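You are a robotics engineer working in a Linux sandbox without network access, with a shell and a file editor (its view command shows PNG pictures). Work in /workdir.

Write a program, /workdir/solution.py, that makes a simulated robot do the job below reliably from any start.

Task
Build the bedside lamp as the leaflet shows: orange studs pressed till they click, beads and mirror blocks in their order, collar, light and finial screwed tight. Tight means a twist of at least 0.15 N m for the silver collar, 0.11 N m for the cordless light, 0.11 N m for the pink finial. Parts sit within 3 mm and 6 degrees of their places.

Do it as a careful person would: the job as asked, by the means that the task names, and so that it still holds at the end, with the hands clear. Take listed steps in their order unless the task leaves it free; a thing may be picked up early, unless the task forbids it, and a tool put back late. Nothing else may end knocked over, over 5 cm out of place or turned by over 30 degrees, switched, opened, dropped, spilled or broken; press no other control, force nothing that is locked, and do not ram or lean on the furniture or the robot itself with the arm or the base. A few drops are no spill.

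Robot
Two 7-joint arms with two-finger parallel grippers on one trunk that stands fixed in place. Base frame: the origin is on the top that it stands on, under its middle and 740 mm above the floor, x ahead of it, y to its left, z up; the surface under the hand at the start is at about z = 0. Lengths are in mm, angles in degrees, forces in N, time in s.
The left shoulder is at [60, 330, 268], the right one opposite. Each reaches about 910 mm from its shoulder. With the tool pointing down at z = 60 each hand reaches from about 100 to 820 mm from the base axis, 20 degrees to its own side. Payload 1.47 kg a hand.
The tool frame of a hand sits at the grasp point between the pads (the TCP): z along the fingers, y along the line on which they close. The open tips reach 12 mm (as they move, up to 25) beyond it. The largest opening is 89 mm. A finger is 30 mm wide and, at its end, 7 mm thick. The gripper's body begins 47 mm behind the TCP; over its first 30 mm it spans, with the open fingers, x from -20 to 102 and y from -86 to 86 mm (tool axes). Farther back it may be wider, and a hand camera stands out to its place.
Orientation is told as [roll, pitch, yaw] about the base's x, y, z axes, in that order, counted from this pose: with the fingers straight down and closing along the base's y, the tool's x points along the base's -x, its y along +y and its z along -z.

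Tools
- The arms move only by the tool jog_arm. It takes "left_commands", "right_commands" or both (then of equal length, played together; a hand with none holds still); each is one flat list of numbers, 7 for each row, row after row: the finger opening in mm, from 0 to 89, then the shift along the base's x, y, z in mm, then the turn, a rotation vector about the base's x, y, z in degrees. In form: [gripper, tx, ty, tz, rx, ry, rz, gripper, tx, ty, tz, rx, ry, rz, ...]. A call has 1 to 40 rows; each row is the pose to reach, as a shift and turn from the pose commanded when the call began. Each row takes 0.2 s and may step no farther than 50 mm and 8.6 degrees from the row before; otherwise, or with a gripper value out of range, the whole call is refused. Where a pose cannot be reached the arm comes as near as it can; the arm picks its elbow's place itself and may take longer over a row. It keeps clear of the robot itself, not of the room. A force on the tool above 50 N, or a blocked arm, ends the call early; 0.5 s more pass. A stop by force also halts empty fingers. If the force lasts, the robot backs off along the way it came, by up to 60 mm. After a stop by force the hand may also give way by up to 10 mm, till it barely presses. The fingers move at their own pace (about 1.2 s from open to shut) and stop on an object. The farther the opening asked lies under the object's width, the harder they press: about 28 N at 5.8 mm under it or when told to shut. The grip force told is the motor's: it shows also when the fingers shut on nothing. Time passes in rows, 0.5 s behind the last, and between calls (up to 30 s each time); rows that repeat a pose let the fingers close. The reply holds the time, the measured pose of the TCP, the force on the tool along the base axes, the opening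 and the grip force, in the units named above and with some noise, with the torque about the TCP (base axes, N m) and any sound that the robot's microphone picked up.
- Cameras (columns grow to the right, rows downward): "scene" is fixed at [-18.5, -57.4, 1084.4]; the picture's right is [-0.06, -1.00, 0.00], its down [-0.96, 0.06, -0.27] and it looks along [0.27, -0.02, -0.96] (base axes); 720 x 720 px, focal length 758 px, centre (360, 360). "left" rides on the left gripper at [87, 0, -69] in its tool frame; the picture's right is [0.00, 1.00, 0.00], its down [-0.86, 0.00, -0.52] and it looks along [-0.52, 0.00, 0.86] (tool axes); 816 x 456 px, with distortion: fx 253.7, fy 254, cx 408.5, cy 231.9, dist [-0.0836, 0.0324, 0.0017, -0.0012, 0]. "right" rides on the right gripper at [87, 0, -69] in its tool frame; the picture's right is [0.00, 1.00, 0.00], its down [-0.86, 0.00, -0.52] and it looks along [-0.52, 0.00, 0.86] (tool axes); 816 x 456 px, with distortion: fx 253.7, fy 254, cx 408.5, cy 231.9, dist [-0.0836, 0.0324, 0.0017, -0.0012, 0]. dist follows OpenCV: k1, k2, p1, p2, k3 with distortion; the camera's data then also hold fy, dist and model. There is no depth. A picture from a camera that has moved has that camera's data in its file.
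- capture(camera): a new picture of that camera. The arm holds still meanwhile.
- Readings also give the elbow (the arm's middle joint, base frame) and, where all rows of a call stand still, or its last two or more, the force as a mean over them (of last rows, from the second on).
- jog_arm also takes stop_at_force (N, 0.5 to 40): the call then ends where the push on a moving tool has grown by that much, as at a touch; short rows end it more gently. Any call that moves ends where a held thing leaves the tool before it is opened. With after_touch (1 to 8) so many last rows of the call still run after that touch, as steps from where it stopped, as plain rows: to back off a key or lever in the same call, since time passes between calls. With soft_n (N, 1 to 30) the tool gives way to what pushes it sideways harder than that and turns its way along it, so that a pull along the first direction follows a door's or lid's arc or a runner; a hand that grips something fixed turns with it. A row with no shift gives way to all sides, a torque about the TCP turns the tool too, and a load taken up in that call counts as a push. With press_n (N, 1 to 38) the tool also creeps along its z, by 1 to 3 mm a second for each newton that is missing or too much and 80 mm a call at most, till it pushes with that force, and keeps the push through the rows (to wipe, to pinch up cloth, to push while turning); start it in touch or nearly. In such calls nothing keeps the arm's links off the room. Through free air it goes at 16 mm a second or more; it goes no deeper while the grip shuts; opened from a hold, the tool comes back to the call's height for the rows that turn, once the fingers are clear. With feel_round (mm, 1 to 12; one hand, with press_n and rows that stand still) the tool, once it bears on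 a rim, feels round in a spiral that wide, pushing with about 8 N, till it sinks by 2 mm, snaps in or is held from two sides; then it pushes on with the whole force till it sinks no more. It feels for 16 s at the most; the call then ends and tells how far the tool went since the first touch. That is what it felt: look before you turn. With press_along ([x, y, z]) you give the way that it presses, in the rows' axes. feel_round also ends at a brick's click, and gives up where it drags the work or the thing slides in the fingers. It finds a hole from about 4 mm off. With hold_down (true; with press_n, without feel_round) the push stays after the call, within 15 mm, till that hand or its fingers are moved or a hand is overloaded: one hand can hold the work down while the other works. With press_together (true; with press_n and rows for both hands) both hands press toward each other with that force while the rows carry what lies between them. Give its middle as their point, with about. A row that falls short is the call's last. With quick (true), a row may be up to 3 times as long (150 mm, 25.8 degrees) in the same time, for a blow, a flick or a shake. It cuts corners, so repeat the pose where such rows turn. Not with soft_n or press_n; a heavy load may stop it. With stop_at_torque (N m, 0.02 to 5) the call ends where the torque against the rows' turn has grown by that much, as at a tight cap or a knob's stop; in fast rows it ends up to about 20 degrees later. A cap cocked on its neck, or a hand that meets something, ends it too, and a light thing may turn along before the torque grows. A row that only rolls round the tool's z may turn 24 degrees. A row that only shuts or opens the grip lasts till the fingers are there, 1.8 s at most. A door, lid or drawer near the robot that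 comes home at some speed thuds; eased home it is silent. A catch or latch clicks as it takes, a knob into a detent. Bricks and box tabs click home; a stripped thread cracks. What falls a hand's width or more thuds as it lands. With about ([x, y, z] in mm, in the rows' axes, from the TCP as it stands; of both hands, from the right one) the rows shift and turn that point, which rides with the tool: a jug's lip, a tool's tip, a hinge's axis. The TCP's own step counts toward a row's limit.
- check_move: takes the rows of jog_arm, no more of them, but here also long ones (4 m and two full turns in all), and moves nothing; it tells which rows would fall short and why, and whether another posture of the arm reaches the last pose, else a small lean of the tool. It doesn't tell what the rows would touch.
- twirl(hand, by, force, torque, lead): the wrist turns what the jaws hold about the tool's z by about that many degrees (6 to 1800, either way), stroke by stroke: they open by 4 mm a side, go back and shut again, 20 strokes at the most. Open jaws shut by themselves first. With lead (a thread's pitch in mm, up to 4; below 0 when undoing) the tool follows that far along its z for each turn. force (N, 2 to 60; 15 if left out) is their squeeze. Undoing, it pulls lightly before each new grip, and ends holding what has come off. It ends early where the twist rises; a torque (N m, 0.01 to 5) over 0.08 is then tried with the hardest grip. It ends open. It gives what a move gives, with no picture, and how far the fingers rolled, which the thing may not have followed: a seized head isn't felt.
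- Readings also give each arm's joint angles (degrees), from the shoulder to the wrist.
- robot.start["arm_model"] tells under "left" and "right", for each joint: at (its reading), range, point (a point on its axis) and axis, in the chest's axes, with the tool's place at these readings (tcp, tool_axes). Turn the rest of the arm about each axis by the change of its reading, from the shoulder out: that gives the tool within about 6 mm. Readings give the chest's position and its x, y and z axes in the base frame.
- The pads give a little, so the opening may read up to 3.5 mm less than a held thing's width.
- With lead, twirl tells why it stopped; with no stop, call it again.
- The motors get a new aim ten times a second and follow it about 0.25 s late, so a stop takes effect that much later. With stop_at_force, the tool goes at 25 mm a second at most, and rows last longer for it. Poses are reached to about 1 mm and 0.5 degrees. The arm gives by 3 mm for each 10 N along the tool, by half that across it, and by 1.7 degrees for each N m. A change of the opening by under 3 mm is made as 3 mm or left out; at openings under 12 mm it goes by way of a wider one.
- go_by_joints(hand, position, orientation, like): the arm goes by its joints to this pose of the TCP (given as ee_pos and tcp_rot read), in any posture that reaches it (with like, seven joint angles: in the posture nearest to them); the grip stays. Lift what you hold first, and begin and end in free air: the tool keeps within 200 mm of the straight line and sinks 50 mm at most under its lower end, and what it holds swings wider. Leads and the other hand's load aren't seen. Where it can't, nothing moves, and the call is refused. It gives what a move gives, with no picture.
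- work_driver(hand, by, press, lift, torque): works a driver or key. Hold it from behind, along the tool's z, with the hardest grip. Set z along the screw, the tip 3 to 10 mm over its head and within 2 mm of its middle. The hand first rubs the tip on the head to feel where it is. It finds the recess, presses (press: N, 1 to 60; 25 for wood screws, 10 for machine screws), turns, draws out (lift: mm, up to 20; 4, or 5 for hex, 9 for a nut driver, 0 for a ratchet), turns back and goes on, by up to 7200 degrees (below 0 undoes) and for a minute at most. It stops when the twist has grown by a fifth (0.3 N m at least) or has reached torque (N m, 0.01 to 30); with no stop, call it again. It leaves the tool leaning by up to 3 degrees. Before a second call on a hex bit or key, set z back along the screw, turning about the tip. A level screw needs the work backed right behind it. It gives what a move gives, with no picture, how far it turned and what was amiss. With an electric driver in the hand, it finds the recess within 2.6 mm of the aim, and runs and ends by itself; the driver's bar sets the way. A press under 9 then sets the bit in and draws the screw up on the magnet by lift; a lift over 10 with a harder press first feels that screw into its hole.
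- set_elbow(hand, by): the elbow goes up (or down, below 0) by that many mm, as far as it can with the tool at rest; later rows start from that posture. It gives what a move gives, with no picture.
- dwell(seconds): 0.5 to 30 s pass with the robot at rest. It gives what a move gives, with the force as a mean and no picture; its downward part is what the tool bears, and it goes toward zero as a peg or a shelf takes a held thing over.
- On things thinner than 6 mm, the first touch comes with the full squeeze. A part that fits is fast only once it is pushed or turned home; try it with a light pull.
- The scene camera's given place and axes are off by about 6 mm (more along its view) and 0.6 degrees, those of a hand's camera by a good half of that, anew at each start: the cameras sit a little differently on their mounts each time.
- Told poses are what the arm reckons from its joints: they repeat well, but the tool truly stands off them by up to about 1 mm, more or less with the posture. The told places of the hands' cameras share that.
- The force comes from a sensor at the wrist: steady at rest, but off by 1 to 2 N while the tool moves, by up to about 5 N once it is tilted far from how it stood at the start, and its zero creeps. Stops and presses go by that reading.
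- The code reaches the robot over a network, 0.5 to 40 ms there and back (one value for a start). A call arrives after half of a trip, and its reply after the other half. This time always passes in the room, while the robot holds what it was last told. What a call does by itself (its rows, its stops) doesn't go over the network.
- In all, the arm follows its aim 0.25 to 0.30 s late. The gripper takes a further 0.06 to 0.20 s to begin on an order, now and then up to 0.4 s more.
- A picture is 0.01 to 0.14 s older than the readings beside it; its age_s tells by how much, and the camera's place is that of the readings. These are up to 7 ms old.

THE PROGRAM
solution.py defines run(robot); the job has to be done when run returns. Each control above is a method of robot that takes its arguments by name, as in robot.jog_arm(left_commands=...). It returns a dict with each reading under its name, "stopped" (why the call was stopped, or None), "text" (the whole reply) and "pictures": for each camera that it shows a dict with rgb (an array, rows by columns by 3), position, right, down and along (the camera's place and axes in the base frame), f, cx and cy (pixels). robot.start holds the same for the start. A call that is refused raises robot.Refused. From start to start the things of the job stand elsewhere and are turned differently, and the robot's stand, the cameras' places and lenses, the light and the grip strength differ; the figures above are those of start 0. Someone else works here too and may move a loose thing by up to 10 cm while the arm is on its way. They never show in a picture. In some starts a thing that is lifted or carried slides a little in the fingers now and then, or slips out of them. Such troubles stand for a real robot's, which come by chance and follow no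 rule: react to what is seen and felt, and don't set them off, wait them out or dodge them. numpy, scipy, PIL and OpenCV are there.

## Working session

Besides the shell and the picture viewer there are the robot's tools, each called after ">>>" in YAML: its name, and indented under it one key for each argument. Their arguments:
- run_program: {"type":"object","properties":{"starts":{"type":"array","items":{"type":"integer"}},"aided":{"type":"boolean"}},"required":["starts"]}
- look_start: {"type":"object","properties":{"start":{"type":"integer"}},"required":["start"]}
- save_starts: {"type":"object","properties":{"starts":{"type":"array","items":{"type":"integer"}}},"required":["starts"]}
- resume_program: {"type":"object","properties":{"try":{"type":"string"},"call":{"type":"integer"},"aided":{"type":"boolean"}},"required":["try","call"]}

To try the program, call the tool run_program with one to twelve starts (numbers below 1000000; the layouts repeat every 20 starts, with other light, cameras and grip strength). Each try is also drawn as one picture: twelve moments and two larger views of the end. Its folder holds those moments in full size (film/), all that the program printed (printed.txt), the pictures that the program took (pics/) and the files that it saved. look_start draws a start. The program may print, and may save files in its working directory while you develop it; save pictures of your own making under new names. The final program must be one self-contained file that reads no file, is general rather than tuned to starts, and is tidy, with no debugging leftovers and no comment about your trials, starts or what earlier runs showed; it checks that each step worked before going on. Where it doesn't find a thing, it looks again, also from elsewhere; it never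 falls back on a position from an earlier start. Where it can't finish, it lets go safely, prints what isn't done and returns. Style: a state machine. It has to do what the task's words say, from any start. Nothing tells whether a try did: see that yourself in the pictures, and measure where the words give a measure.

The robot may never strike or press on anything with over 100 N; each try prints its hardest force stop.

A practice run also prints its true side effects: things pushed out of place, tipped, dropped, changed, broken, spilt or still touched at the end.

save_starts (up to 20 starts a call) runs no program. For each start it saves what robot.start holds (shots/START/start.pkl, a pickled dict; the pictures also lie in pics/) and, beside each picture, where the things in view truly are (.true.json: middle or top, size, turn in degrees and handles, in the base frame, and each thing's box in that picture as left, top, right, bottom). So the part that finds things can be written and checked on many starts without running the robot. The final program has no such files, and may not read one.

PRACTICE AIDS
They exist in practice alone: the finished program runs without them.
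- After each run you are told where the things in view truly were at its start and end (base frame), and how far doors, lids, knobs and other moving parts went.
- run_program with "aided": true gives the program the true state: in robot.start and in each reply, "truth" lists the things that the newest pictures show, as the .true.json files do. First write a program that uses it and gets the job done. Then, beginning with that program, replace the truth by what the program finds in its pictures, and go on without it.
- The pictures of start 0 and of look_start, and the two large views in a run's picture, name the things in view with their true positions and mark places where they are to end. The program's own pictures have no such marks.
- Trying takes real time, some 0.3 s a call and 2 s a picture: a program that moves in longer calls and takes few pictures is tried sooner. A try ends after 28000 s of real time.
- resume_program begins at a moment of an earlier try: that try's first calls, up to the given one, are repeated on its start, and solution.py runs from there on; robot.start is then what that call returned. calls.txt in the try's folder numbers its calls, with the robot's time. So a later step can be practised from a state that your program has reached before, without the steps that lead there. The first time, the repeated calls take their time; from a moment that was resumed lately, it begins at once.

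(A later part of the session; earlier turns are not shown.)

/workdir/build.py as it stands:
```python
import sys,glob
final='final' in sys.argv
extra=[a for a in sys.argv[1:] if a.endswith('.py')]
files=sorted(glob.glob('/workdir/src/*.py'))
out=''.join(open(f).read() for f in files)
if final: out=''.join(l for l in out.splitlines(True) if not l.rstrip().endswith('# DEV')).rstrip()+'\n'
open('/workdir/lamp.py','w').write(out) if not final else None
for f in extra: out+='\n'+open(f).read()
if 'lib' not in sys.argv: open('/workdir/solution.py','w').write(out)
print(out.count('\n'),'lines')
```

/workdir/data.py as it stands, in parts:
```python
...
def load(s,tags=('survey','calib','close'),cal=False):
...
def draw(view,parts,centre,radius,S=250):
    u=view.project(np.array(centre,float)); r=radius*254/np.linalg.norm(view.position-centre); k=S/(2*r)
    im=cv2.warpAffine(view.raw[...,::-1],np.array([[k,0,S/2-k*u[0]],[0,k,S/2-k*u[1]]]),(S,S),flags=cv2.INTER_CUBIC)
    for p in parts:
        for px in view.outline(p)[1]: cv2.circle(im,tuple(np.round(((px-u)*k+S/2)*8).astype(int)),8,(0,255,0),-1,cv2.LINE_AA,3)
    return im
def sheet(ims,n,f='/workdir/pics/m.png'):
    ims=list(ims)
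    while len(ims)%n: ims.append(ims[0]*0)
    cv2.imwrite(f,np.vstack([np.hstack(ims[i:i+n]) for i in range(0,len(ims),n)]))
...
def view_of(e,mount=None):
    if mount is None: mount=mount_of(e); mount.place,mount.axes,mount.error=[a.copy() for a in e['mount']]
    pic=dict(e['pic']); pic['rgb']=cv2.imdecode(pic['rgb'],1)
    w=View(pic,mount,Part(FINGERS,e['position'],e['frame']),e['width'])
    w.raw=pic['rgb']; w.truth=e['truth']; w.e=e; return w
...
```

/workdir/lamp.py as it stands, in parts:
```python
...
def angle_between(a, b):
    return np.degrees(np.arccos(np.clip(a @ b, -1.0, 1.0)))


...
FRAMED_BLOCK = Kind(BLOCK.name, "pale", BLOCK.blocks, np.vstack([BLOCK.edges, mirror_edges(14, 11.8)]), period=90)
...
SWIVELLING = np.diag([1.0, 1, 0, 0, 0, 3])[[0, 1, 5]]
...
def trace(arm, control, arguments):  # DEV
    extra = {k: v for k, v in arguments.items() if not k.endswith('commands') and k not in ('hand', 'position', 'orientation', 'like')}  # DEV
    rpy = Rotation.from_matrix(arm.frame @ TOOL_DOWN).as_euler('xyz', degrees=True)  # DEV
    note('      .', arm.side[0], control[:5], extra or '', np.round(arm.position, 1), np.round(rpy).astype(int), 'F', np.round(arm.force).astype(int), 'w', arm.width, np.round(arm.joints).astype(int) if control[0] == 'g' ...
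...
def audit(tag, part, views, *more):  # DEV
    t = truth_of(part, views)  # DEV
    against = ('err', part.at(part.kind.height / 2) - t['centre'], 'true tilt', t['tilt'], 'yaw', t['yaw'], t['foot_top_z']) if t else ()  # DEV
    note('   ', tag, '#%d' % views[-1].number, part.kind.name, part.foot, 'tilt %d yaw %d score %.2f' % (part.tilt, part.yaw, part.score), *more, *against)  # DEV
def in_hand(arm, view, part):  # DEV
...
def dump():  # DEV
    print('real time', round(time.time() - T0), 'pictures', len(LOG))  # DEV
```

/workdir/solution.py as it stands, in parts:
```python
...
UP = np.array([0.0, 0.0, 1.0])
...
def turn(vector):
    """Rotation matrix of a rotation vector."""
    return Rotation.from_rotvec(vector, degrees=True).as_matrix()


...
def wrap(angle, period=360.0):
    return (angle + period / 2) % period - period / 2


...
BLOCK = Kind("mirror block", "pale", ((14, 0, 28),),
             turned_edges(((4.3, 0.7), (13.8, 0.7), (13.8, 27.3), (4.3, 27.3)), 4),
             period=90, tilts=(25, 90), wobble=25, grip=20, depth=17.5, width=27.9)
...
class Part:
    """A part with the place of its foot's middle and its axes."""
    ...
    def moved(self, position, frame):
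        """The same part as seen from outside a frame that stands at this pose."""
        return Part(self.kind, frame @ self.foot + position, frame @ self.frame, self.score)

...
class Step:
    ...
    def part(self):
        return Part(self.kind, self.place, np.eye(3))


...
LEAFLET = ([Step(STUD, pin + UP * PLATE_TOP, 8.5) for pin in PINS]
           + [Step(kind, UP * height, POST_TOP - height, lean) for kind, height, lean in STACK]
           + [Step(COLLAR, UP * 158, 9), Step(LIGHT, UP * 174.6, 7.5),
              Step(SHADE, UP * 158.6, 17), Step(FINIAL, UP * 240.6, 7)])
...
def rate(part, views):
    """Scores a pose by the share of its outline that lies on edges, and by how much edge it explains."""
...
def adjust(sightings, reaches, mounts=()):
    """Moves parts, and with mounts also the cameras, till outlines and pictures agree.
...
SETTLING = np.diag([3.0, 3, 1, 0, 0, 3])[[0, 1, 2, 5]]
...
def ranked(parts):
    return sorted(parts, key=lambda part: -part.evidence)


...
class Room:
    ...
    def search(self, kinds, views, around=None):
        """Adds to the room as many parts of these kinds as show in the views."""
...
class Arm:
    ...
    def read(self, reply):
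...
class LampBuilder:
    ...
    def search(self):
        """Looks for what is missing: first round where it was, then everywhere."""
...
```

```bash
cd /workdir; cat data.py; cat dev/under6.py; cat dev/mock.py; cat /tmp/mh2.py | head -40; ls runs | awk -F_ '{print $1}' | uniq -c | tail; df -h /workdir | tail -1
```

```text
import pickle,cv2,numpy as np,glob
import lamp; from lamp import *
BASE=LAMPS[0]
KINDS={"lamp base":BASE,'orange gem stud':STUD,'black bead':BLACK_BEAD,'pink bead':PINK_BEAD,'blue bead':BLUE_BEAD,'mirror block':BLOCK,'silver collar':COLLAR,'cordless light':LIGHT,'lamp shade':SHADE,'pink finial':FINIAL}
RUNS={int(f.split('start')[1].split('/')[0]):f for f in sorted(glob.glob('/workdir/runs/01[34]*/views.pkl'))}
def load(s,tags=('survey','calib','close'),cal=False):
    mounts={'left':Mount(),'right':Mount()}; out=[]
    if cal:
        for k,e in pickle.load(open('/workdir/dev/mounts.pkl','rb'))[s].items(): mounts[k].error=e.copy()
    for v in pickle.load(open(RUNS.get(s,s),'rb')):
        if not v['tag'].startswith(tags): continue
        pic=dict(v['pic']); pic['rgb']=cv2.imdecode(pic['rgb'],1)
        w=View(pic,mounts[v['side']],Part(FINGERS,v['position'],v['frame']),v['width'])
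        w.tag=v['tag']; w.truth=v['truth']; w.side=v['side']; w.raw=pic['rgb']; w.hand=(v['position'],v['frame']); out.append(w)
    return out,mounts
def truths(views):
    T=[]
    for v in views:
        for t in v.truth:
            if t['name'] in KINDS and not any(u['name']==t['name'] and (np.linalg.norm(np.subtract(u['centre'],t['centre']))<15 or t['name']=='cordless light') for u in T): T.append(t)
    return T
def part_of(t):
    k=KINDS[t['name']]; c=np.array(t['centre'],float); return Part(k,np.array([c[0],c[1],t['foot_top_z'][0]]),upright_frame(UP,t['yaw']))
def draw(view,parts,centre,radius,S=250):
    u=view.project(np.array(centre,float)); r=radius*254/np.linalg.norm(view.position-centre); k=S/(2*r)
    im=cv2.warpAffine(view.raw[...,::-1],np.array([[k,0,S/2-k*u[0]],[0,k,S/2-k*u[1]]]),(S,S),flags=cv2.INTER_CUBIC)
    for p in parts:
        for px in view.outline(p)[1]: cv2.circle(im,tuple(np.round(((px-u)*k+S/2)*8).astype(int)),8,(0,255,0),-1,cv2.LINE_AA,3)
    return im
def sheet(ims,n,f='/workdir/pics/m.png'):
    ims=list(ims)
    while len(ims)%n: ims.append(ims[0]*0)
    cv2.imwrite(f,np.vstack([np.hstack(ims[i:i+n]) for i in range(0,len(ims),n)]))
def agreement(p,vs): return rate(p,vs).score
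BYNAME={k.name:k for k in KINDS.values()}
def entries(run):
    f=open('/workdir/runs/%s/views.pks'%run,'rb'); out=[]
    while True:
        try: out.append(pickle.load(f))
        except EOFError: return out
def mount_of(e): return Mount(e['pic'],e['position'],e['frame'])
def view_of(e,mount=None):
    if mount is None: mount=mount_of(e); mount.place,mount.axes,mount.error=[a.copy() for a in e['mount']]
    pic=dict(e['pic']); pic['rgb']=cv2.imdecode(pic['rgb'],1)
    w=View(pic,mount,Part(FINGERS,e['position'],e['frame']),e['width'])
    w.raw=pic['rgb']; w.truth=e['truth']; w.e=e; return w
def posed(t): return Part(BYNAME[t[0]],t[1].copy(),t[2].copy())
import sys; sys.path.insert(0,'/workdir')
from data import *
import collections
S=[e for e in pickle.load(open('dev/under.pkl','rb')) if e['tag']!='carry' or e['z']>59]
def frame_edges(half,low,high,inset,tint):
    rows=[]; a=half-inset
    for angle in range(0,360,90):
        n,s=heading(angle),heading(angle+90)
        c=[n*half+s*x+UP*z for x,z in ((-a,low+inset),(a,low+inset),(a,high-inset),(-a,high-inset))]
        for p,q in zip(c,c[1:]+c[:1]):
            rows+=[edge(p+(q-p)*(i+.5)/6,(q-p)/6,n,n,True,1.0,tint) for i in range(6)]
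    return np.array(rows)
G=[]
for e in S:
    v=view_of(e); b=e['base']; k={59:5,100:7,141:9}[e['z']]
    blk=LEAFLET[k].part.moved(b[1],b[2]); bd=LEAFLET[k+1].part.moved(b[1],b[2])
    if e['load']: v.cover(posed(e['load']).moved(e['position'],e['frame']).points())
    v.cover(bd.points()); del v.e,v.raw,v.rgb; e['pic']=None; G.append((e,v,blk,wrap(e['true_base']['yaw']+e['askew']-blk.yaw,90)))
print('base yaw err',np.percentile([abs(wrap(t-e['askew'],90)) for e,v,b,t in G],[50,90,100]))
models={'plain+in':np.vstack([BLOCK.edges,frame_edges(14,0,28,2,PLAIN)]),'plain+in signed':np.vstack([BLOCK.edges,frame_edges(14,0,28,2.2,BRIGHT)])}
for name,ed in models.items():
  for ways in (SLIDING*[1/3,1/3,1,1,1,1],SLIDING):
    K=Kind('f','pale',BLOCK.blocks,ed,period=90); R=collections.defaultdict(list)
    for e,v,blk,truth in G:
        gs=ranked(rate(Part(K,blk.foot,turn(UP*a)@blk.frame),[v]) for a in range(0,90,5))[:3]
        for g in gs: adjust([(g,[v],ways)],(3,2,2,2)); rate(g,[v])
        g=ranked(gs)[0]; R[e['tag'],e['z']].append((wrap(g.yaw-blk.yaw,90),truth,e['askew']))
    print(name,ways[0,0])
    for k,r in sorted(R.items()):
        r=np.array(r); err=np.abs(wrap(r[:,0]-r[:,1],90)); pos=np.abs(r[:,2])>6
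        print('   ',k,len(r),'med %.1f'%np.median(err),np.sort(err)[-4:].round(1),'alarms',(np.abs(r[~pos,0])>4.5).sum(),'missed %d/%d'%((np.abs(r[pos,0])<=4.5).sum(),pos.sum()),flush=True)
"""Kinematic mock with truth-based vision: exercises the state machine's branches."""
import sys; sys.path.insert(0,'/workdir'); sys.path.insert(0,'/workdir/dev')
import os,collections
from plan0 import *
import lamp
class Refused(Exception): pass
class World:
    Refused=Refused
    def __init__(w,s,p):
        b=setup(s); w.start=pickle.load(open(f'/workdir/shots/{s}/start.pkl','rb')); w.start.setdefault('time',0); w.p=p; w.r=np.random.default_rng(s+int(os.environ.get('SEED',0)))
        w.mat,w.base,w.parts=b.room.mat,b.room.base,b.room.loose; w.on=[]; w.fast=set()
        have=collections.Counter(q.kind for q in w.parts)
        for i,k in enumerate((collections.Counter(st.kind for st in LEAFLET)-have).elements()): w.parts.append(resting(k,np.array([260+40*i,-200.,0]),10))
        w.A={a.side:dict(c=a.chain,q=a.joints.copy(),w=88.8,held=None,F=np.zeros(3),deep=0) for a in b.arms}; w.heard=None; w.t=0
    def luck(w,f=1): return w.r.random()<w.p*f
    def things(w):
        return w.parts+w.on+[w.base]+[a['held'].moved(*a['c'].pose(a['q'])) for a in w.A.values() if a['held']]
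    def true(w,part,within):
        T=[t for t in w.things() if t.kind.name==part.kind.name and np.linalg.norm(t.centre-part.centre)<within]
        return min(T,key=lambda t:np.linalg.norm(t.centre-part.centre)) if T else None
    def reply(w,stop=None):
        w.t+=1; r=dict(stopped=stop,text='',time=w.t,heard=w.heard); w.heard=None
        for s,a in w.A.items():
            p,f=a['c'].pose(a['q']); r.update({s+'_ee_pos':p,s+'_tcp_rot':Rotation.from_matrix(f@TOOL_DOWN).as_euler('xyz',degrees=True),s+'_joint angles':a['q'],s+'_contact_force':a['F'],s+'_grip_width':a['w']})
        return r
    def goto(w,a,p,f):
        p0,f0=a['c'].pose(a['q']); v=turn_between(f0,f)
        for s in np.linspace(0,1,5)[1:]: a['q']=a['c'].follow(a['q'][None],(p0+(p-p0)*s)[None],(turn(v*s)@f0)[None],5)[0][0]
    def seat(w,part):
        for st in LEAFLET:
            pl=st.part.moved(w.base.foot,w.base.frame)
            if st.kind is part.kind and apart(pl.foot,part.foot)<4 and part.foot[2]<pl.foot[2]+st.lead_in+30 and not any(pl.is_same(o) for o in w.on): return st,pl
        return None,None
    def drop(w,a,slip=False):
        part=a['held'].moved(*a['c'].pose(a['q'])); a['held']=None; st,pl=w.seat(part)
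        if st and part.foot[2]<pl.foot[2]+st.lead_in and not (part.kind is STUD and id(st) not in w.fast and w.luck(3)): w.on.append(pl); return
        if st or slip: part=resting(part.kind,np.array([w.r.uniform(230,420),w.r.uniform(-300,300),0]),10) if slip else resting(part.kind,w.base.foot+heading(w.r.uniform(0,360))*100,10)
        w.parts.append(landed(part))
    def jog_arm(w,left_commands=None,right_commands=None,stop_at_force=None,press_n=None,feel_round=None,press_along=None):
        a=w.A['left' if left_commands else 'right']; rows=np.reshape(left_commands or right_commands,(-1,7)); assert len(rows)<=40
        d=np.diff(np.vstack([np.zeros(7),rows]),axis=0); assert np.linalg.norm(d[:,1:4],axis=1).max()<=50 and np.linalg.norm(d[:,4:],axis=1).max()<=8.6
        row=rows[-1]; p,f=a['c'].pose(a['q']); stop=None; goal=p+row[1:4]-UP*(a['deep']+(80 if press_n else 0)); floor=-1e3
        if a['held']:
            part=a['held'].moved(p,f); st,pl=w.seat(part)
            if st:
                floor=max(p[2]-(part.foot[2]-pl.foot[2])+(3.5 if st.kind.twist and id(st) not in w.fast else 0),130 if st.kind is not STUD else 0)
                if part.foot[2]>pl.foot[2]+st.lead_in-.5 and w.luck(1 if press_n else 8): floor=p[2]-(part.foot[2]-pl.foot[2])+st.lead_in
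                elif press_n and st.kind is STUD and not w.luck(5): w.fast.add(id(st)); w.heard=None if w.luck(2) else 'snap'
                elif stop_at_force and row[3]>0 and id(st) in w.fast: return w.reply('force')
        elif a['w']<2:
            for st,pl in [(st,st.part.moved(w.base.foot,w.base.frame)) for st in LEAFLET[:4]]:
                if apart(pl.foot,p)<5 and any(pl.is_same(o) for o in w.on):
                    floor=pl.foot[2]+18+tip_reach(0)
                    if floor-goal[2]>7 and id(st) not in w.fast: w.fast.add(id(st)); w.heard='snap'
        a['deep']=0
        if goal[2]<floor:
            if stop_at_force or press_n: stop='force'
            else: a['deep']=floor-goal[2]
            goal[2]=floor
        a['F']=UP*a['deep']/0.3; w.goto(a,goal,turn(row[4:])@f); p,f=a['c'].pose(a['q'])
        if a['held'] and row[0]>a['held'].kind.width: w.drop(a)
        if not a['held']:
            was,a['w']=a['w'],row[0]
            for L in (w.parts,w.on):
                for t in list(L):
                    g=t.seen_from(p,f).at(t.kind.grip)
                    if row[0]<5<was and abs(g[1])<6 and abs(g[0])<14 and -8<g[2]<30 and not a['held']: a['held']=t.seen_from(p,f); L.remove(t); a['w']=t.kind.width
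        return w.reply(stop)
    def go_by_joints(w,hand,position,orientation,like):
        a=w.A[hand]
        if w.luck(.5): raise Refused('no')
        a['q']=np.array(like)
        if a['held'] and w.luck(): w.drop(a,True); a['w']=0
        if w.luck(.15) and w.parts:
            i=w.r.integers(len(w.parts)); t=w.parts[i]; c=np.clip(t.centre+heading(w.r.uniform(0,360))*70,[220,-350,0],[420,350,99])
            if all(apart(c,o.centre)>t.kind.radius+o.kind.radius*1.4+15 for o in w.parts+[w.base] if o is not t): w.parts[i]=resting(t.kind,c,10,90*(t.tilt>45),t.yaw)
        if w.luck(.03):
            d=heading(w.r.uniform(0,360))*30
            for t in w.on+[w.base]: t.foot=t.foot+d
        return w.reply()
    def twirl(w,hand,by,force,torque,lead):
        a=w.A[hand]; stop=None
        if a['held']: w.drop(a); a['w']+=14
        elif not w.luck(3):
            stop='the twist at the wrist rose to the torque asked for'; w.fast.add(id(LEAFLET[len(w.on)-1]))
        return w.reply(stop)
    def check_move(w,**k): return dict(text='no' if w.luck() else 'every row is in reach')
    def capture(w,camera): return dict(pictures={camera:None})
class FakeView:
    def __init__(v,pic,mount,fingers,opening): v.fingers=fingers; v.position=fingers.foot+fingers.frame@LENS; v.number=0; v.truth=[]
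    def cover(v,p): pass
    def shows(v,p): return True
def install(w):
    def rate(part,views): part.score=0.6 if w.true(part,5) and not w.luck() else 0.05; part.evidence=part.score; return part
    def slide(part,views,span):
        t=w.true(part,span*1.4)
        if t: part.foot=part.foot+(t.centre-part.centre)*[1,1,0]
        return part
    def locate(room,kind,spot,views):
        t=w.true(Part(kind,spot-UP*kind.blocks[0][2]/2,np.eye(3)),16); p=Part(kind,t.foot.copy(),t.frame.copy()) if t else resting(kind,spot,10)
        return [rate(p,views)]
    def spots(room,kind,views,by_rim=False): return [t.centre for t in w.parts+[w.base] if t.kind.name==kind.name and room.is_vacant(t.centre,0)]
    def fitted(room,views): return room.place if rate(room.place,views).score>.3 and not w.luck(6) else None
    lamp.View=FakeView; lamp.rate=rate; lamp.slide=slide; lamp.adjust=lambda *a:None
    Room.locate=locate; Room.spots=spots; Room.locate_fitted=fitted; Room.measure_mat=lambda room,v:setattr(room,'mat',w.mat); Room.best_views=lambda room,p,v,most=5:v
    lamp.record=lamp.audit=lamp.in_hand=lambda *a:None
if __name__=='__main__':
    os.makedirs('/tmp/mock%d'%os.getpid(),exist_ok=True); os.chdir('/tmp/mock%d'%os.getpid())
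    for s in map(int,sys.argv[2:]):
        w=World(s,float(sys.argv[1])); install(w); t0=time.time(); print('=====',s,os.getcwd(),flush=True); LampBuilder(w).run()
        print('on',len(w.on),'fast',len(w.fast),'calls',w.t,'%.0fs'%(time.time()-t0),flush=True)
import sys; sys.path.insert(0,'/workdir/dev'); sys.path.insert(0,'/workdir')
import mock,os,lamp,time
from lamp import *
for s in map(int,sys.argv[2:]):
    os.makedirs('/tmp/mh_start%d'%s,exist_ok=True); os.chdir('/tmp/mh_start%d'%s); lamp.TRACE.clear()
    w=mock.World(s,float(sys.argv[1])); mock.install(w)
    def covered(room,views):
        b=room.on_base(room.built[-1]); return Part(FRAMED_BLOCK,b.foot,turn(UP*20*(w.r.random()<.8))@room.base.frame)
    Room.locate_covered=covered
    print('==',s); lamp.T0=time.time(); lamp.LampBuilder(w).run(); print('on',len(w.on),flush=True)
      4 017
     12 018
     12 019
      8 020
     12 021
     12 022
     12 023
     12 024
     12 025
     12 026
/dev/vda        252G   20G   62G  25% /
```

```bash
cd /workdir; cat src/d_vision.py
```

```text
# ----------------------------------------------------------------------------- pictures

class Mount:
    """How a camera sits on its hand: as told, and the error (shift and turn in its own axes) of that."""

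    def __init__(self, picture, position, frame):
        axes = Rotation.from_matrix(np.array([picture[key] for key in ("right", "down", "along")]).T).as_matrix()
        self.place, self.axes = (picture["position"] - position) @ frame, frame.T @ axes
        self.error = np.zeros(6)


def sample(image, pixels):
    """The image's values at these places."""
    if not pixels.size:
        return np.zeros((*pixels.shape[:-1], 3))
    flat = np.clip(pixels.reshape(-1, 2), -9, 9999).astype(np.float32)
    rows = np.pad(flat, ((0, -len(flat) % 512), (0, 0))).reshape(-1, 512, 2)
    values = cv2.remap(image, rows, None, cv2.INTER_LINEAR)
    return values.reshape(rows.shape[0] * 512, -1)[:len(flat)].reshape(*pixels.shape[:-1], -1)


class View:
    """One picture of a hand camera, with its colours balanced on the grey mat."""

    def __init__(self, picture, mount, fingers, opening):
        self.mount, self.fingers = mount, fingers
        self.focal = np.array([picture["f"], picture.get("fy", picture["f"])])
        self.middle = np.array([picture["cx"], picture["cy"]])
        self.distortion = picture.get("dist", np.zeros(5))
        self.settle()
        self.rgb = np.ascontiguousarray(picture["rgb"], np.uint8)
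        self.free = np.zeros(self.rgb.shape[:2], np.uint8)
        self.free[5:-5, 5:-5] = 1
        for points in hand_outlines(opening):
            self.cover(placed(points, fingers.foot, fingers.frame))
        pixels = self.project(lattice(np.arange(200, 460, 8), np.arange(-330, 330, 8), [MAT_TOP]))
        mat = sample(self.rgb, pixels)[sample(self.free, pixels)[:, 0] > 0]
        grey = mat[np.ptp(mat, axis=1) < 0.4 * mat.max(1)]
        self.grey = np.float32(np.median(grey, axis=0) if len(grey) > 30 else np.median(self.rgb)) + 1
        red, green, blue = cv2.split(cv2.GaussianBlur(self.rgb / self.grey, (0, 0), 0.6))
        light = red + green + blue + 0.4
        self.features = cv2.merge([np.log(light + 1.1), 1.3 * (red - blue) / light, (red + blue - 2 * green) / light])

    def settle(self):
        """Takes over the latest calibration."""
        mount, hand = self.mount, self.fingers
        self.position = hand.foot + hand.frame @ (mount.place + mount.axes @ mount.error[:3])
        self.axes = hand.frame @ mount.axes @ turn(mount.error[3:])

    def shrunk(self, by):
        """The same view in coarser pixels, where only large outlines count."""
        small = copy(self)
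        small.focal, small.middle = self.focal / by, (self.middle + 0.5) / by - 0.5
        small.free, small.features = (cv2.resize(image, None, fx=1 / by, fy=1 / by, interpolation=cv2.INTER_AREA)
                                      for image in (self.free, self.features))
        return small

    def project(self, points):
        local = (points - self.position) @ self.axes
        depth = np.maximum(local[..., 2], np.hypot(local[..., 0], local[..., 1]) / 2.2 + 1e-6)
        x, y = local[..., 0] / depth, local[..., 1] / depth
        k1, k2, p1, p2, k3 = self.distortion
        r = x * x + y * y
        gain = 1 + r * (k1 + r * (k2 + r * k3))
        bent = [x * gain + 2 * p1 * x * y + p2 * (r + 2 * x * x), y * gain + 2 * p2 * x * y + p1 * (r + 2 * y * y)]
        return np.stack(bent, -1) * self.focal + self.middle

    def cover(self, points):
        """Leaves out what lies behind these points."""
        hull = cv2.convexHull(self.project(points).astype(np.int32))
        cv2.fillConvexPoly(self.free, hull, 0)
        cv2.polylines(self.free, [hull], True, 0, 5)

    def shows(self, points):
        return sample(self.free, self.project(points))[..., 0] > 0

    def contrast(self, pixels, normals, signs):
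        """How strongly the picture changes across these places; with signs, in that way only."""
        step = sample(self.features, pixels - normals * 0.8) - sample(self.features, pixels + normals * 0.8)
        return np.where(signs.any(-1), np.maximum((step * signs).sum(-1), 0), np.sqrt((step * step).sum(-1)))

    def outline(self, part):
        """The part's edges that show: points, pixels, outward normals, signs and weights in pixels."""
        edges = part.kind.edges
        sight = (self.position - part.foot) @ part.frame - edges[:, 0]
        one, other = (sight * edges[:, 2]).sum(1) > 0, (sight * edges[:, 3]).sum(1) > 0
        shown = (one != other) | (one & (edges[:, 4, 0] > 0))
        shown[shown] = self.shows(placed(edges[shown, 0], part.foot, part.frame)) | (part.kind is FINGERS)
        edges, rim = edges[shown], (one != other)[shown]
        points, along, outward = np.moveaxis(edges[:, :3] + edges[:, 3:4] * [[0], [0], [1]], 1, 0) @ part.frame.T
        points = points + part.foot
        pixels, ahead, beside = self.project(np.stack([points, points + along, points + outward]))
        normals = unit((ahead - pixels)[:, ::-1] * [1, -1])
        normals[rim & (((beside - pixels) * normals).sum(1) < 0)] *= -1
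        signs = edges[:, 5] * (rim | (edges[:, 2] == edges[:, 3]).all(1))[:, None]
        return points, pixels, normals, signs, np.linalg.norm(ahead - pixels, axis=1) * edges[:, 4, 1]


def firmness(contrast):
    """From 0 for the mat's grain to 1 for a sure edge."""
    return contrast ** 2 / (contrast ** 2 + 0.1 ** 2)


def match_edges(part, view, reach):
    """For each edge point of a part, the best edge of the picture within reach pixels.

    Gives the points, how their pixel moves across the edge for each mm, the miss in pixels,
    the edge's firmness and the length that the point stands for.
    """
    points, pixels, normals, signs, lengths = view.outline(part)
    if not len(points):
        return points, points, lengths, lengths, lengths
    offsets = np.arange(-reach - 0.5, reach + 0.6, 0.5)
    across = view.contrast(pixels[:, None] + normals[:, None] * offsets[:, None], normals[:, None], signs[:, None])
    before, here, after = across[:, :-2], across[:, 1:-1], across[:, 2:]
    peaks = (here >= before) & (here > after)
    merit = peaks * np.sqrt(here) * firmness(here) * np.exp(-0.8 * (offsets[1:-1] / reach) ** 2)
    best = np.arange(len(points)), merit.argmax(1)
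    bend = np.minimum(before[best] + after[best] - 2 * here[best], -1e-6)
    miss = offsets[best[1] + 1] + np.clip(0.25 * (before[best] - after[best]) / bend, -0.25, 0.25)
    slopes = ((view.project(points[:, None] + np.eye(3)) - pixels[:, None]) * normals[:, None]).sum(-1)
    return points, slopes, miss, firmness(here[best]) * peaks[best], lengths


def rate(part, views):
    """Scores a pose by the share of its outline that lies on edges, and by how much edge it explains."""
    found, whole = 0.0, 1e-6
    for view in views:
        _, _, miss, firm, lengths = match_edges(part, view, 2)
        found += lengths @ (firm * np.exp(-miss ** 2 / 1.5))
        whole += lengths.sum()
    part.score, part.evidence = found / whole, found - 0.25 * whole
    return part


def adjust(sightings, reaches, mounts=()):
    """Moves parts, and with mounts also the cameras, till outlines and pictures agree.

    Each sighting is a part, its views, and the rows (shift in mm, turn in degrees) of the ways
    in which it may move, each as long as a likely error.
    """
    starts = np.cumsum([6 * len(mounts)] + [len(ways) for _, _, ways in sightings])
    mount_ways = np.array([5, 5, 5, 0.5, 0.5, 0.5])
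    for reach in reaches:
        rows, misses, weights = [], [], []
        for (part, views, ways), start in zip(sightings, starts):
            for view in views:
                points, slopes, miss, firm, lengths = match_edges(part, view, reach)
                row = np.zeros((len(points), starts[-1]))
                swing = np.radians(np.cross(points - part.centre, slopes))
                row[:, start:start + len(ways)] = np.c_[slopes, swing] @ ways.T
                if view.mount in mounts:
                    swing = np.radians(np.cross(points - view.position, slopes))
                    first = 6 * mounts.index(view.mount)
                    row[:, first:first + 6] = -np.c_[slopes @ view.axes, swing @ view.axes] * mount_ways
                rows.append(row)
                misses.append(miss)
                weights.append(firm * lengths)
        rows, misses, weights = np.vstack(rows), np.concatenate(misses), np.concatenate(weights)
        step = np.zeros(starts[-1])
        for scale in (reach, reach / 2, reach / 3):
            weighted = rows.T * (weights / (1 + ((misses - rows @ step) / scale) ** 2) ** 2)
            step = np.linalg.solve(weighted @ rows + 3 * np.eye(len(step)), weighted @ misses)
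        for i, mount in enumerate(mounts):
            mount.error += step[6 * i:6 * i + 6] * mount_ways
        for (part, views, ways), start in zip(sightings, starts):
            change = step[start:start + len(ways)] @ ways
            centre, spin = part.centre, turn(change[3:])
            part.foot, part.frame = centre + change[:3] + spin @ (part.foot - centre), spin @ part.frame
            for view in views if mounts else ():
                view.settle()


FIXED = np.zeros((0, 6))
SLIDING = np.diag([3.0, 3, 0, 0, 0, 3])[[0, 1, 5]]
SWIVELLING = np.diag([1.0, 1, 0, 0, 0, 3])[[0, 1, 5]]
SETTLING = np.diag([3.0, 3, 1, 0, 0, 3])[[0, 1, 2, 5]]
TUMBLING = np.diag([3.0, 3, 3, 6, 6, 6])


def slide(part, views, span):
    """Shifts a part over the table, by up to span, to where its outline meets the most edges."""
    steps = np.linspace(-span, span, 2 * int(np.ceil(span / 2)) + 1)
    shifts = lattice(steps, steps, [0])
    found, whole = np.zeros(len(shifts)), 1e-6
    for view in views:
        points, pixels, normals, signs, lengths = view.outline(part)
        if len(points):
            moves = view.project(points + np.eye(3)[:, None]) - pixels
            found += firmness(view.contrast(pixels + np.tensordot(shifts, moves, 1), normals, signs)) @ lengths
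            whole += lengths.sum()
    part.foot, part.evidence = part.foot + shifts[found.argmax()], found.max() - 0.25 * whole
    return part


def ranked(parts):
    return sorted(parts, key=lambda part: -part.evidence)


def likeness(colours, name):
    """From 0 to 1: how well these colours, balanced on the mat, go with a colour's name."""
    red, green, blue = np.moveaxis(colours + 0.03, -1, 0)
    warmth, redness, light = (red - blue) / (red + blue), (red - green) / (red + green), (red + green + blue) / 3
    plain = (0.2 - np.abs(warmth)) / 0.06
    measure = {"orange": (warmth - 0.45) / 0.2,
               "pink": np.minimum(redness - 0.25, 0.55 - warmth) / 0.1,
               "blue": (-0.15 - warmth) / 0.2,
               "dark": (0.75 - light) / 0.45,
               "pale": np.minimum(plain, (light - 0.6) / 0.2),
               "white": np.minimum(plain, (light - 1.2) / 0.3)}[name]
    return np.clip(measure, 0, 1)


def seen_from_above(views, points, measure):
    """Mean over the views of what measure makes of the colours at a grid of points; steep views count more."""
    total, weights = 0.0, 1e-9
    for view in views:
        pixels = view.project(points)
        weight = sample(view.free, pixels)[..., 0] * unit(view.position - points)[..., 2] ** 3
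        total, weights = total + weight * measure(sample(view.rgb, pixels) / view.grey, weight > 0), weights + weight
    return np.float32(total / (weights + 0.05))


def standing_out(colours, shown, on_mat):
    """From 0 to 1: how much each colour of a grid differs from the ground round it."""
    shades = np.log(colours + 0.2)
    for ground in (on_mat, ~on_mat):
        shades[ground] -= np.median(shades[ground & shown], axis=0) if (ground & shown).any() else 0
    shades[~shown] = 0
    shades -= (cv2.medianBlur(np.clip(shades * 100 + 128, 0, 255).astype(np.uint8), 41) - 128.0) / 100
    return np.clip((np.abs(shades).max(-1) + np.abs(shades[..., 0] - shades[..., 2])) / 0.3 - 0.25, 0, 1)


def edginess(colours, shown):
    """From 0 to 1: how surely each place of a grid lies on an edge."""
    slopes = np.hypot(*np.gradient(np.log(colours + 0.2), axis=(0, 1)))
    return firmness(slopes.max(-1)) * cv2.erode(np.uint8(shown), np.ones((3, 3)))


def rim_fit(edges, radius, square):
    """How well a circle or a square of this radius, in cells, meets the edges round each place of a grid."""
    steps = np.arange(-int(radius * 1.5) - 3, int(radius * 1.5) + 4)
    grid, fits = lattice(steps, steps, [0]).reshape(len(steps), -1, 3), []
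    for angle in range(0, 90 if square else 1, 5):
        off = np.linalg.norm(grid @ turn(UP * angle), np.inf if square else 2, axis=-1) - radius
        rim, around = np.exp(-(off / 0.8) ** 2), np.exp(-(off / 3) ** 2)
        fits.append(cv2.filter2D(edges, -1, rim / rim.sum() - 0.8 * around / around.sum()))
    return np.max(fits, 0)
```

```bash
cd /workdir; python3 build.py lib >/dev/null; cp final_v8.py solution.py; cat > dev/bare0.py <<'E'
import sys; sys.path.insert(0,'/workdir')
from data import *
import re,os
out=[]
for run in sorted(glob.glob('runs/02[46]_*'))+sorted(glob.glob('runs/021_*')):
    L=open(run+'/trace.txt').read().splitlines(); want={}; n=0
    for l in L:
        if l.startswith('STATE'): n=int(l.split()[2])
        if ' check #' in l and 'mirror' in l and n in (5,7,9):
            t=re.search(r'true tilt \S+ yaw (\S+) \[(\S+),',l)
            if t and abs(float(t[2])-{5:45,7:86,9:127}[n])<1.5: want[int(re.search(r'#(\d+)',l)[1])]=(n,float(t[1]))
    f=open(run+'/views.pks','rb'); i=0
    while want and i<=max(want):
        e=pickle.load(f)
        if i in want: e['n'],e['yaw']=want[i]; e['run']=run[5:]; e['i']=i; out.append(e)
        i+=1
    print(run,len(want),flush=True)
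pickle.dump(out,open('dev/bare.pkl','wb'))
E
export OMP_NUM_THREADS=1 OPENBLAS_NUM_THREADS=1; time python3 dev/bare0.py | tr '\n' ' '
cat > dev/bare1.py <<'E'
import sys; sys.path.insert(0,'/workdir')
from data import *
import collections
S=pickle.load(open('dev/bare.pkl','rb')); G=[]
for e in S:
    v=view_of(e); b=e['base']; blk=LEAFLET[e['n']].part.moved(b[1],b[2]); del v.e,v.raw,v.rgb; e['pic']=None
    G.append((e,v,blk,wrap(e['yaw']-blk.yaw,90)))
print(len(G))
for name,K in (('plain',BLOCK),('framed',FRAMED_BLOCK)):
  for wn,ways in (('swivel',SWIVELLING),('settle',SETTLING[2:])):
    R=collections.defaultdict(list)
    for e,v,blk,truth in G:
        gs=ranked(rate(Part(K,blk.foot,turn(UP*a)@blk.frame),[v]) for a in range(0,90,5))[:3]
        for g in gs: adjust([(g,[v],ways)],(3,2,2,2)); rate(g,[v])
        g=ranked(gs)[0]; R[e['n']].append((wrap(g.yaw-blk.yaw,90),truth))
    print(name,wn)
    for k,r in sorted(R.items()):
        r=np.array(r); err=np.abs(wrap(r[:,0]-r[:,1],90)); pos=np.abs(r[:,1])>6
        print('   ',k,len(r),'med %.1f'%np.median(err),np.sort(err)[-6:].round(1),'alarms %d/%d'%((np.abs(r[~pos,0])>4.5).sum(),(~pos).sum()),'missed %d/%d'%((np.abs(r[pos,0])<=4.5).sum(),pos.sum()),flush=True)
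E
time python3 dev/bare1.py
```

```text
runs/024_start100 0 runs/024_start101 0 runs/024_start104 0 runs/024_start131 3 runs/024_start132 3 runs/024_start133 3 runs/024_start134 3 runs/024_start135 3 runs/024_start136 3 runs/024_start137 3 runs/024_start138 3 runs/024_start139 3 runs/026_start60 13 runs/026_start62 15 runs/026_start63 8 runs/026_start64 8 runs/026_start66 10 runs/026_start69 9 runs/026_start70 4 runs/026_start72 9 runs/026_start74 6 runs/026_start75 10 runs/026_start76 7 runs/026_start77 11 runs/021_start80 3 runs/021_start81 3 runs/021_start82 3 runs/021_start83 3 runs/021_start84 4 runs/021_start85 3 runs/021_start86 3 runs/021_start87 3 runs/021_start88 3 runs/021_start89 3 runs/021_start90 3 runs/021_start91 3 174
plain swivel
    5 74 med 1.6 [ 7.1 11.8 13.2 14.9 15.5 17.4] alarms 4/31 missed 2/43
    7 71 med 3.0 [12.5 16.7 18.2 22.4 25.  26.7] alarms 6/27 missed 2/44
    9 29 med 0.8 [1.8 2.9 3.2 3.4 3.9 5.5] alarms 0/22 missed 0/7
plain settle
    5 74 med 3.7 [14.4 16.7 17.3 22.3 23.7 34.1] alarms 10/31 missed 2/43
    7 71 med 2.7 [18.4 19.3 19.5 22.1 28.4 36.6] alarms 7/27 missed 2/44
    9 29 med 1.0 [3.2 3.3 4.2 4.5 8.3 8.9] alarms 0/22 missed 0/7
framed swivel
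    5 74 med 0.9 [ 7.9  8.7  8.7 13.5 21.7 29.5] alarms 3/31 missed 1/43
    7 71 med 4.3 [ 9.6 10.7 11.2 15.  16.5 28.5] alarms 9/27 missed 3/44
    9 29 med 0.8 [1.5 1.5 1.5 2.  4.  6.1] alarms 0/22 missed 0/7
framed settle
    5 74 med 2.6 [ 9.2  9.7 12.2 15.6 21.1 29.6] alarms 7/31 missed 2/43
    7 71 med 4.5 [15.4 15.7 16.7 18.5 28.2 43.6] alarms 11/27 missed 3/44
    9 29 med 0.8 [2.  2.3 2.8 3.  4.2 7.1] alarms 0/22 missed 0/7
real	0m2.914s
user	0m0.723s
sys	0m1.934s

real	0m15.585s
user	0m14.743s
sys	0m0.827s
```

```bash
cd /workdir; cat > dev/bare2.py <<'E'
import sys; sys.path.insert(0,'/workdir')
from data import *
S=pickle.load(open('dev/bare.pkl','rb')); G=[]
for e in S:
    if e['n']==9: continue
    v=view_of(e); b=e['base']; blk=LEAFLET[e['n']].part.moved(b[1],b[2]); truth=wrap(e['yaw']-blk.yaw,90)
    gs=ranked(rate(Part(FRAMED_BLOCK,blk.foot,turn(UP*a)@blk.frame),[v]) for a in range(0,90,5))[:3]
    for g in gs: adjust([(g,[v],SWIVELLING)],(3,2,2,2)); rate(g,[v])
    g=ranked(gs)[0]; err=wrap(g.yaw-e['yaw'],90)
    if abs(err)>7:
        t=Part(BLOCK,blk.foot,turn(UP*truth)@blk.frame)
        a=draw(v,[],blk.centre,32,200); c=draw(v,[Part(BLOCK,g.foot,g.frame)],blk.centre,32,200); d=draw(v,[t],blk.centre,32,200)
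        cv2.putText(a,'%s %d e%.0f'%(e['run'][-2:],e['n'],err),(2,14),0,.5,(0,255,255),1)
        print(e['run'],e['n'],round(err),'dist %.0f'%np.linalg.norm(v.position-blk.centre),'elev %.0f'%(90-angle_between(UP,v.position-blk.centre)),'score %.2f'%g.score,(g.foot-blk.foot).round(1))
        G+= [a,c,d]
sheet(G[:36],6)
E
python3 dev/bare2.py
```

```text
024_start134 7 9 dist 184 elev 90 score 0.25 [1.5 0.1 0. ]
024_start136 7 -9 dist 183 elev 90 score 0.38 [-0.2  1.3  0. ]
024_start137 7 -17 dist 180 elev 90 score 0.21 [-0.4  0.1  0. ]
026_start60 5 -8 dist 185 elev 90 score 0.38 [-2.8  1.8  0. ]
026_start60 5 9 dist 186 elev 90 score 0.37 [-1.4  1.3  0. ]
026_start60 7 9 dist 185 elev 90 score 0.30 [-1.4  2.8  0. ]
026_start60 7 -11 dist 186 elev 90 score 0.29 [-2.1  2.   0. ]
026_start62 5 -8 dist 191 elev 90 score 0.39 [-1.1  0.8  0. ]
026_start62 7 8 dist 192 elev 90 score 0.29 [-2.9  1.1  0. ]
026_start62 7 -7 dist 189 elev 90 score 0.34 [-0.9  0.3  0. ]
026_start62 7 -9 dist 191 elev 90 score 0.26 [ 0.2 -0.2  0. ]
026_start62 7 -8 dist 191 elev 90 score 0.27 [ 0.7 -0.2  0. ]
026_start62 7 -11 dist 251 elev 90 score 0.31 [-0.4 -0.1  0. ]
026_start62 7 -28 dist 190 elev 90 score 0.14 [ 0.2 -0.3  0. ]
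026_start63 7 8 dist 189 elev 90 score 0.36 [0.2 1.4 0. ]
026_start63 7 15 dist 188 elev 90 score 0.22 [0.9 0.5 0. ]
026_start64 5 14 dist 182 elev 90 score 0.26 [-0.8  0.1  0. ]
026_start69 7 -9 dist 186 elev 90 score 0.25 [-0.5 -0.2  0. ]
026_start74 5 -22 dist 181 elev 90 score 0.25 [ 0.1 -0.3 -0. ]
026_start75 7 -10 dist 190 elev 90 score 0.29 [-0.2 -0.3  0. ]
026_start76 5 29 dist 180 elev 90 score 0.23 [-0.5  0.9  0. ]
026_start77 5 -9 dist 184 elev 90 score 0.38 [0.6 0.6 0. ]
026_start77 7 -9 dist 184 elev 90 score 0.30 [2.6 1.4 0. ]
026_start77 7 -9 dist 184 elev 90 score 0.29 [ 1.4 -0.2  0. ]
026_start77 7 8 dist 184 elev 90 score 0.27 [-2.7  0.1  0. ]
021_start91 5 -7 dist 184 elev 90 score 0.38 [-1.6  0.4  0. ]
```

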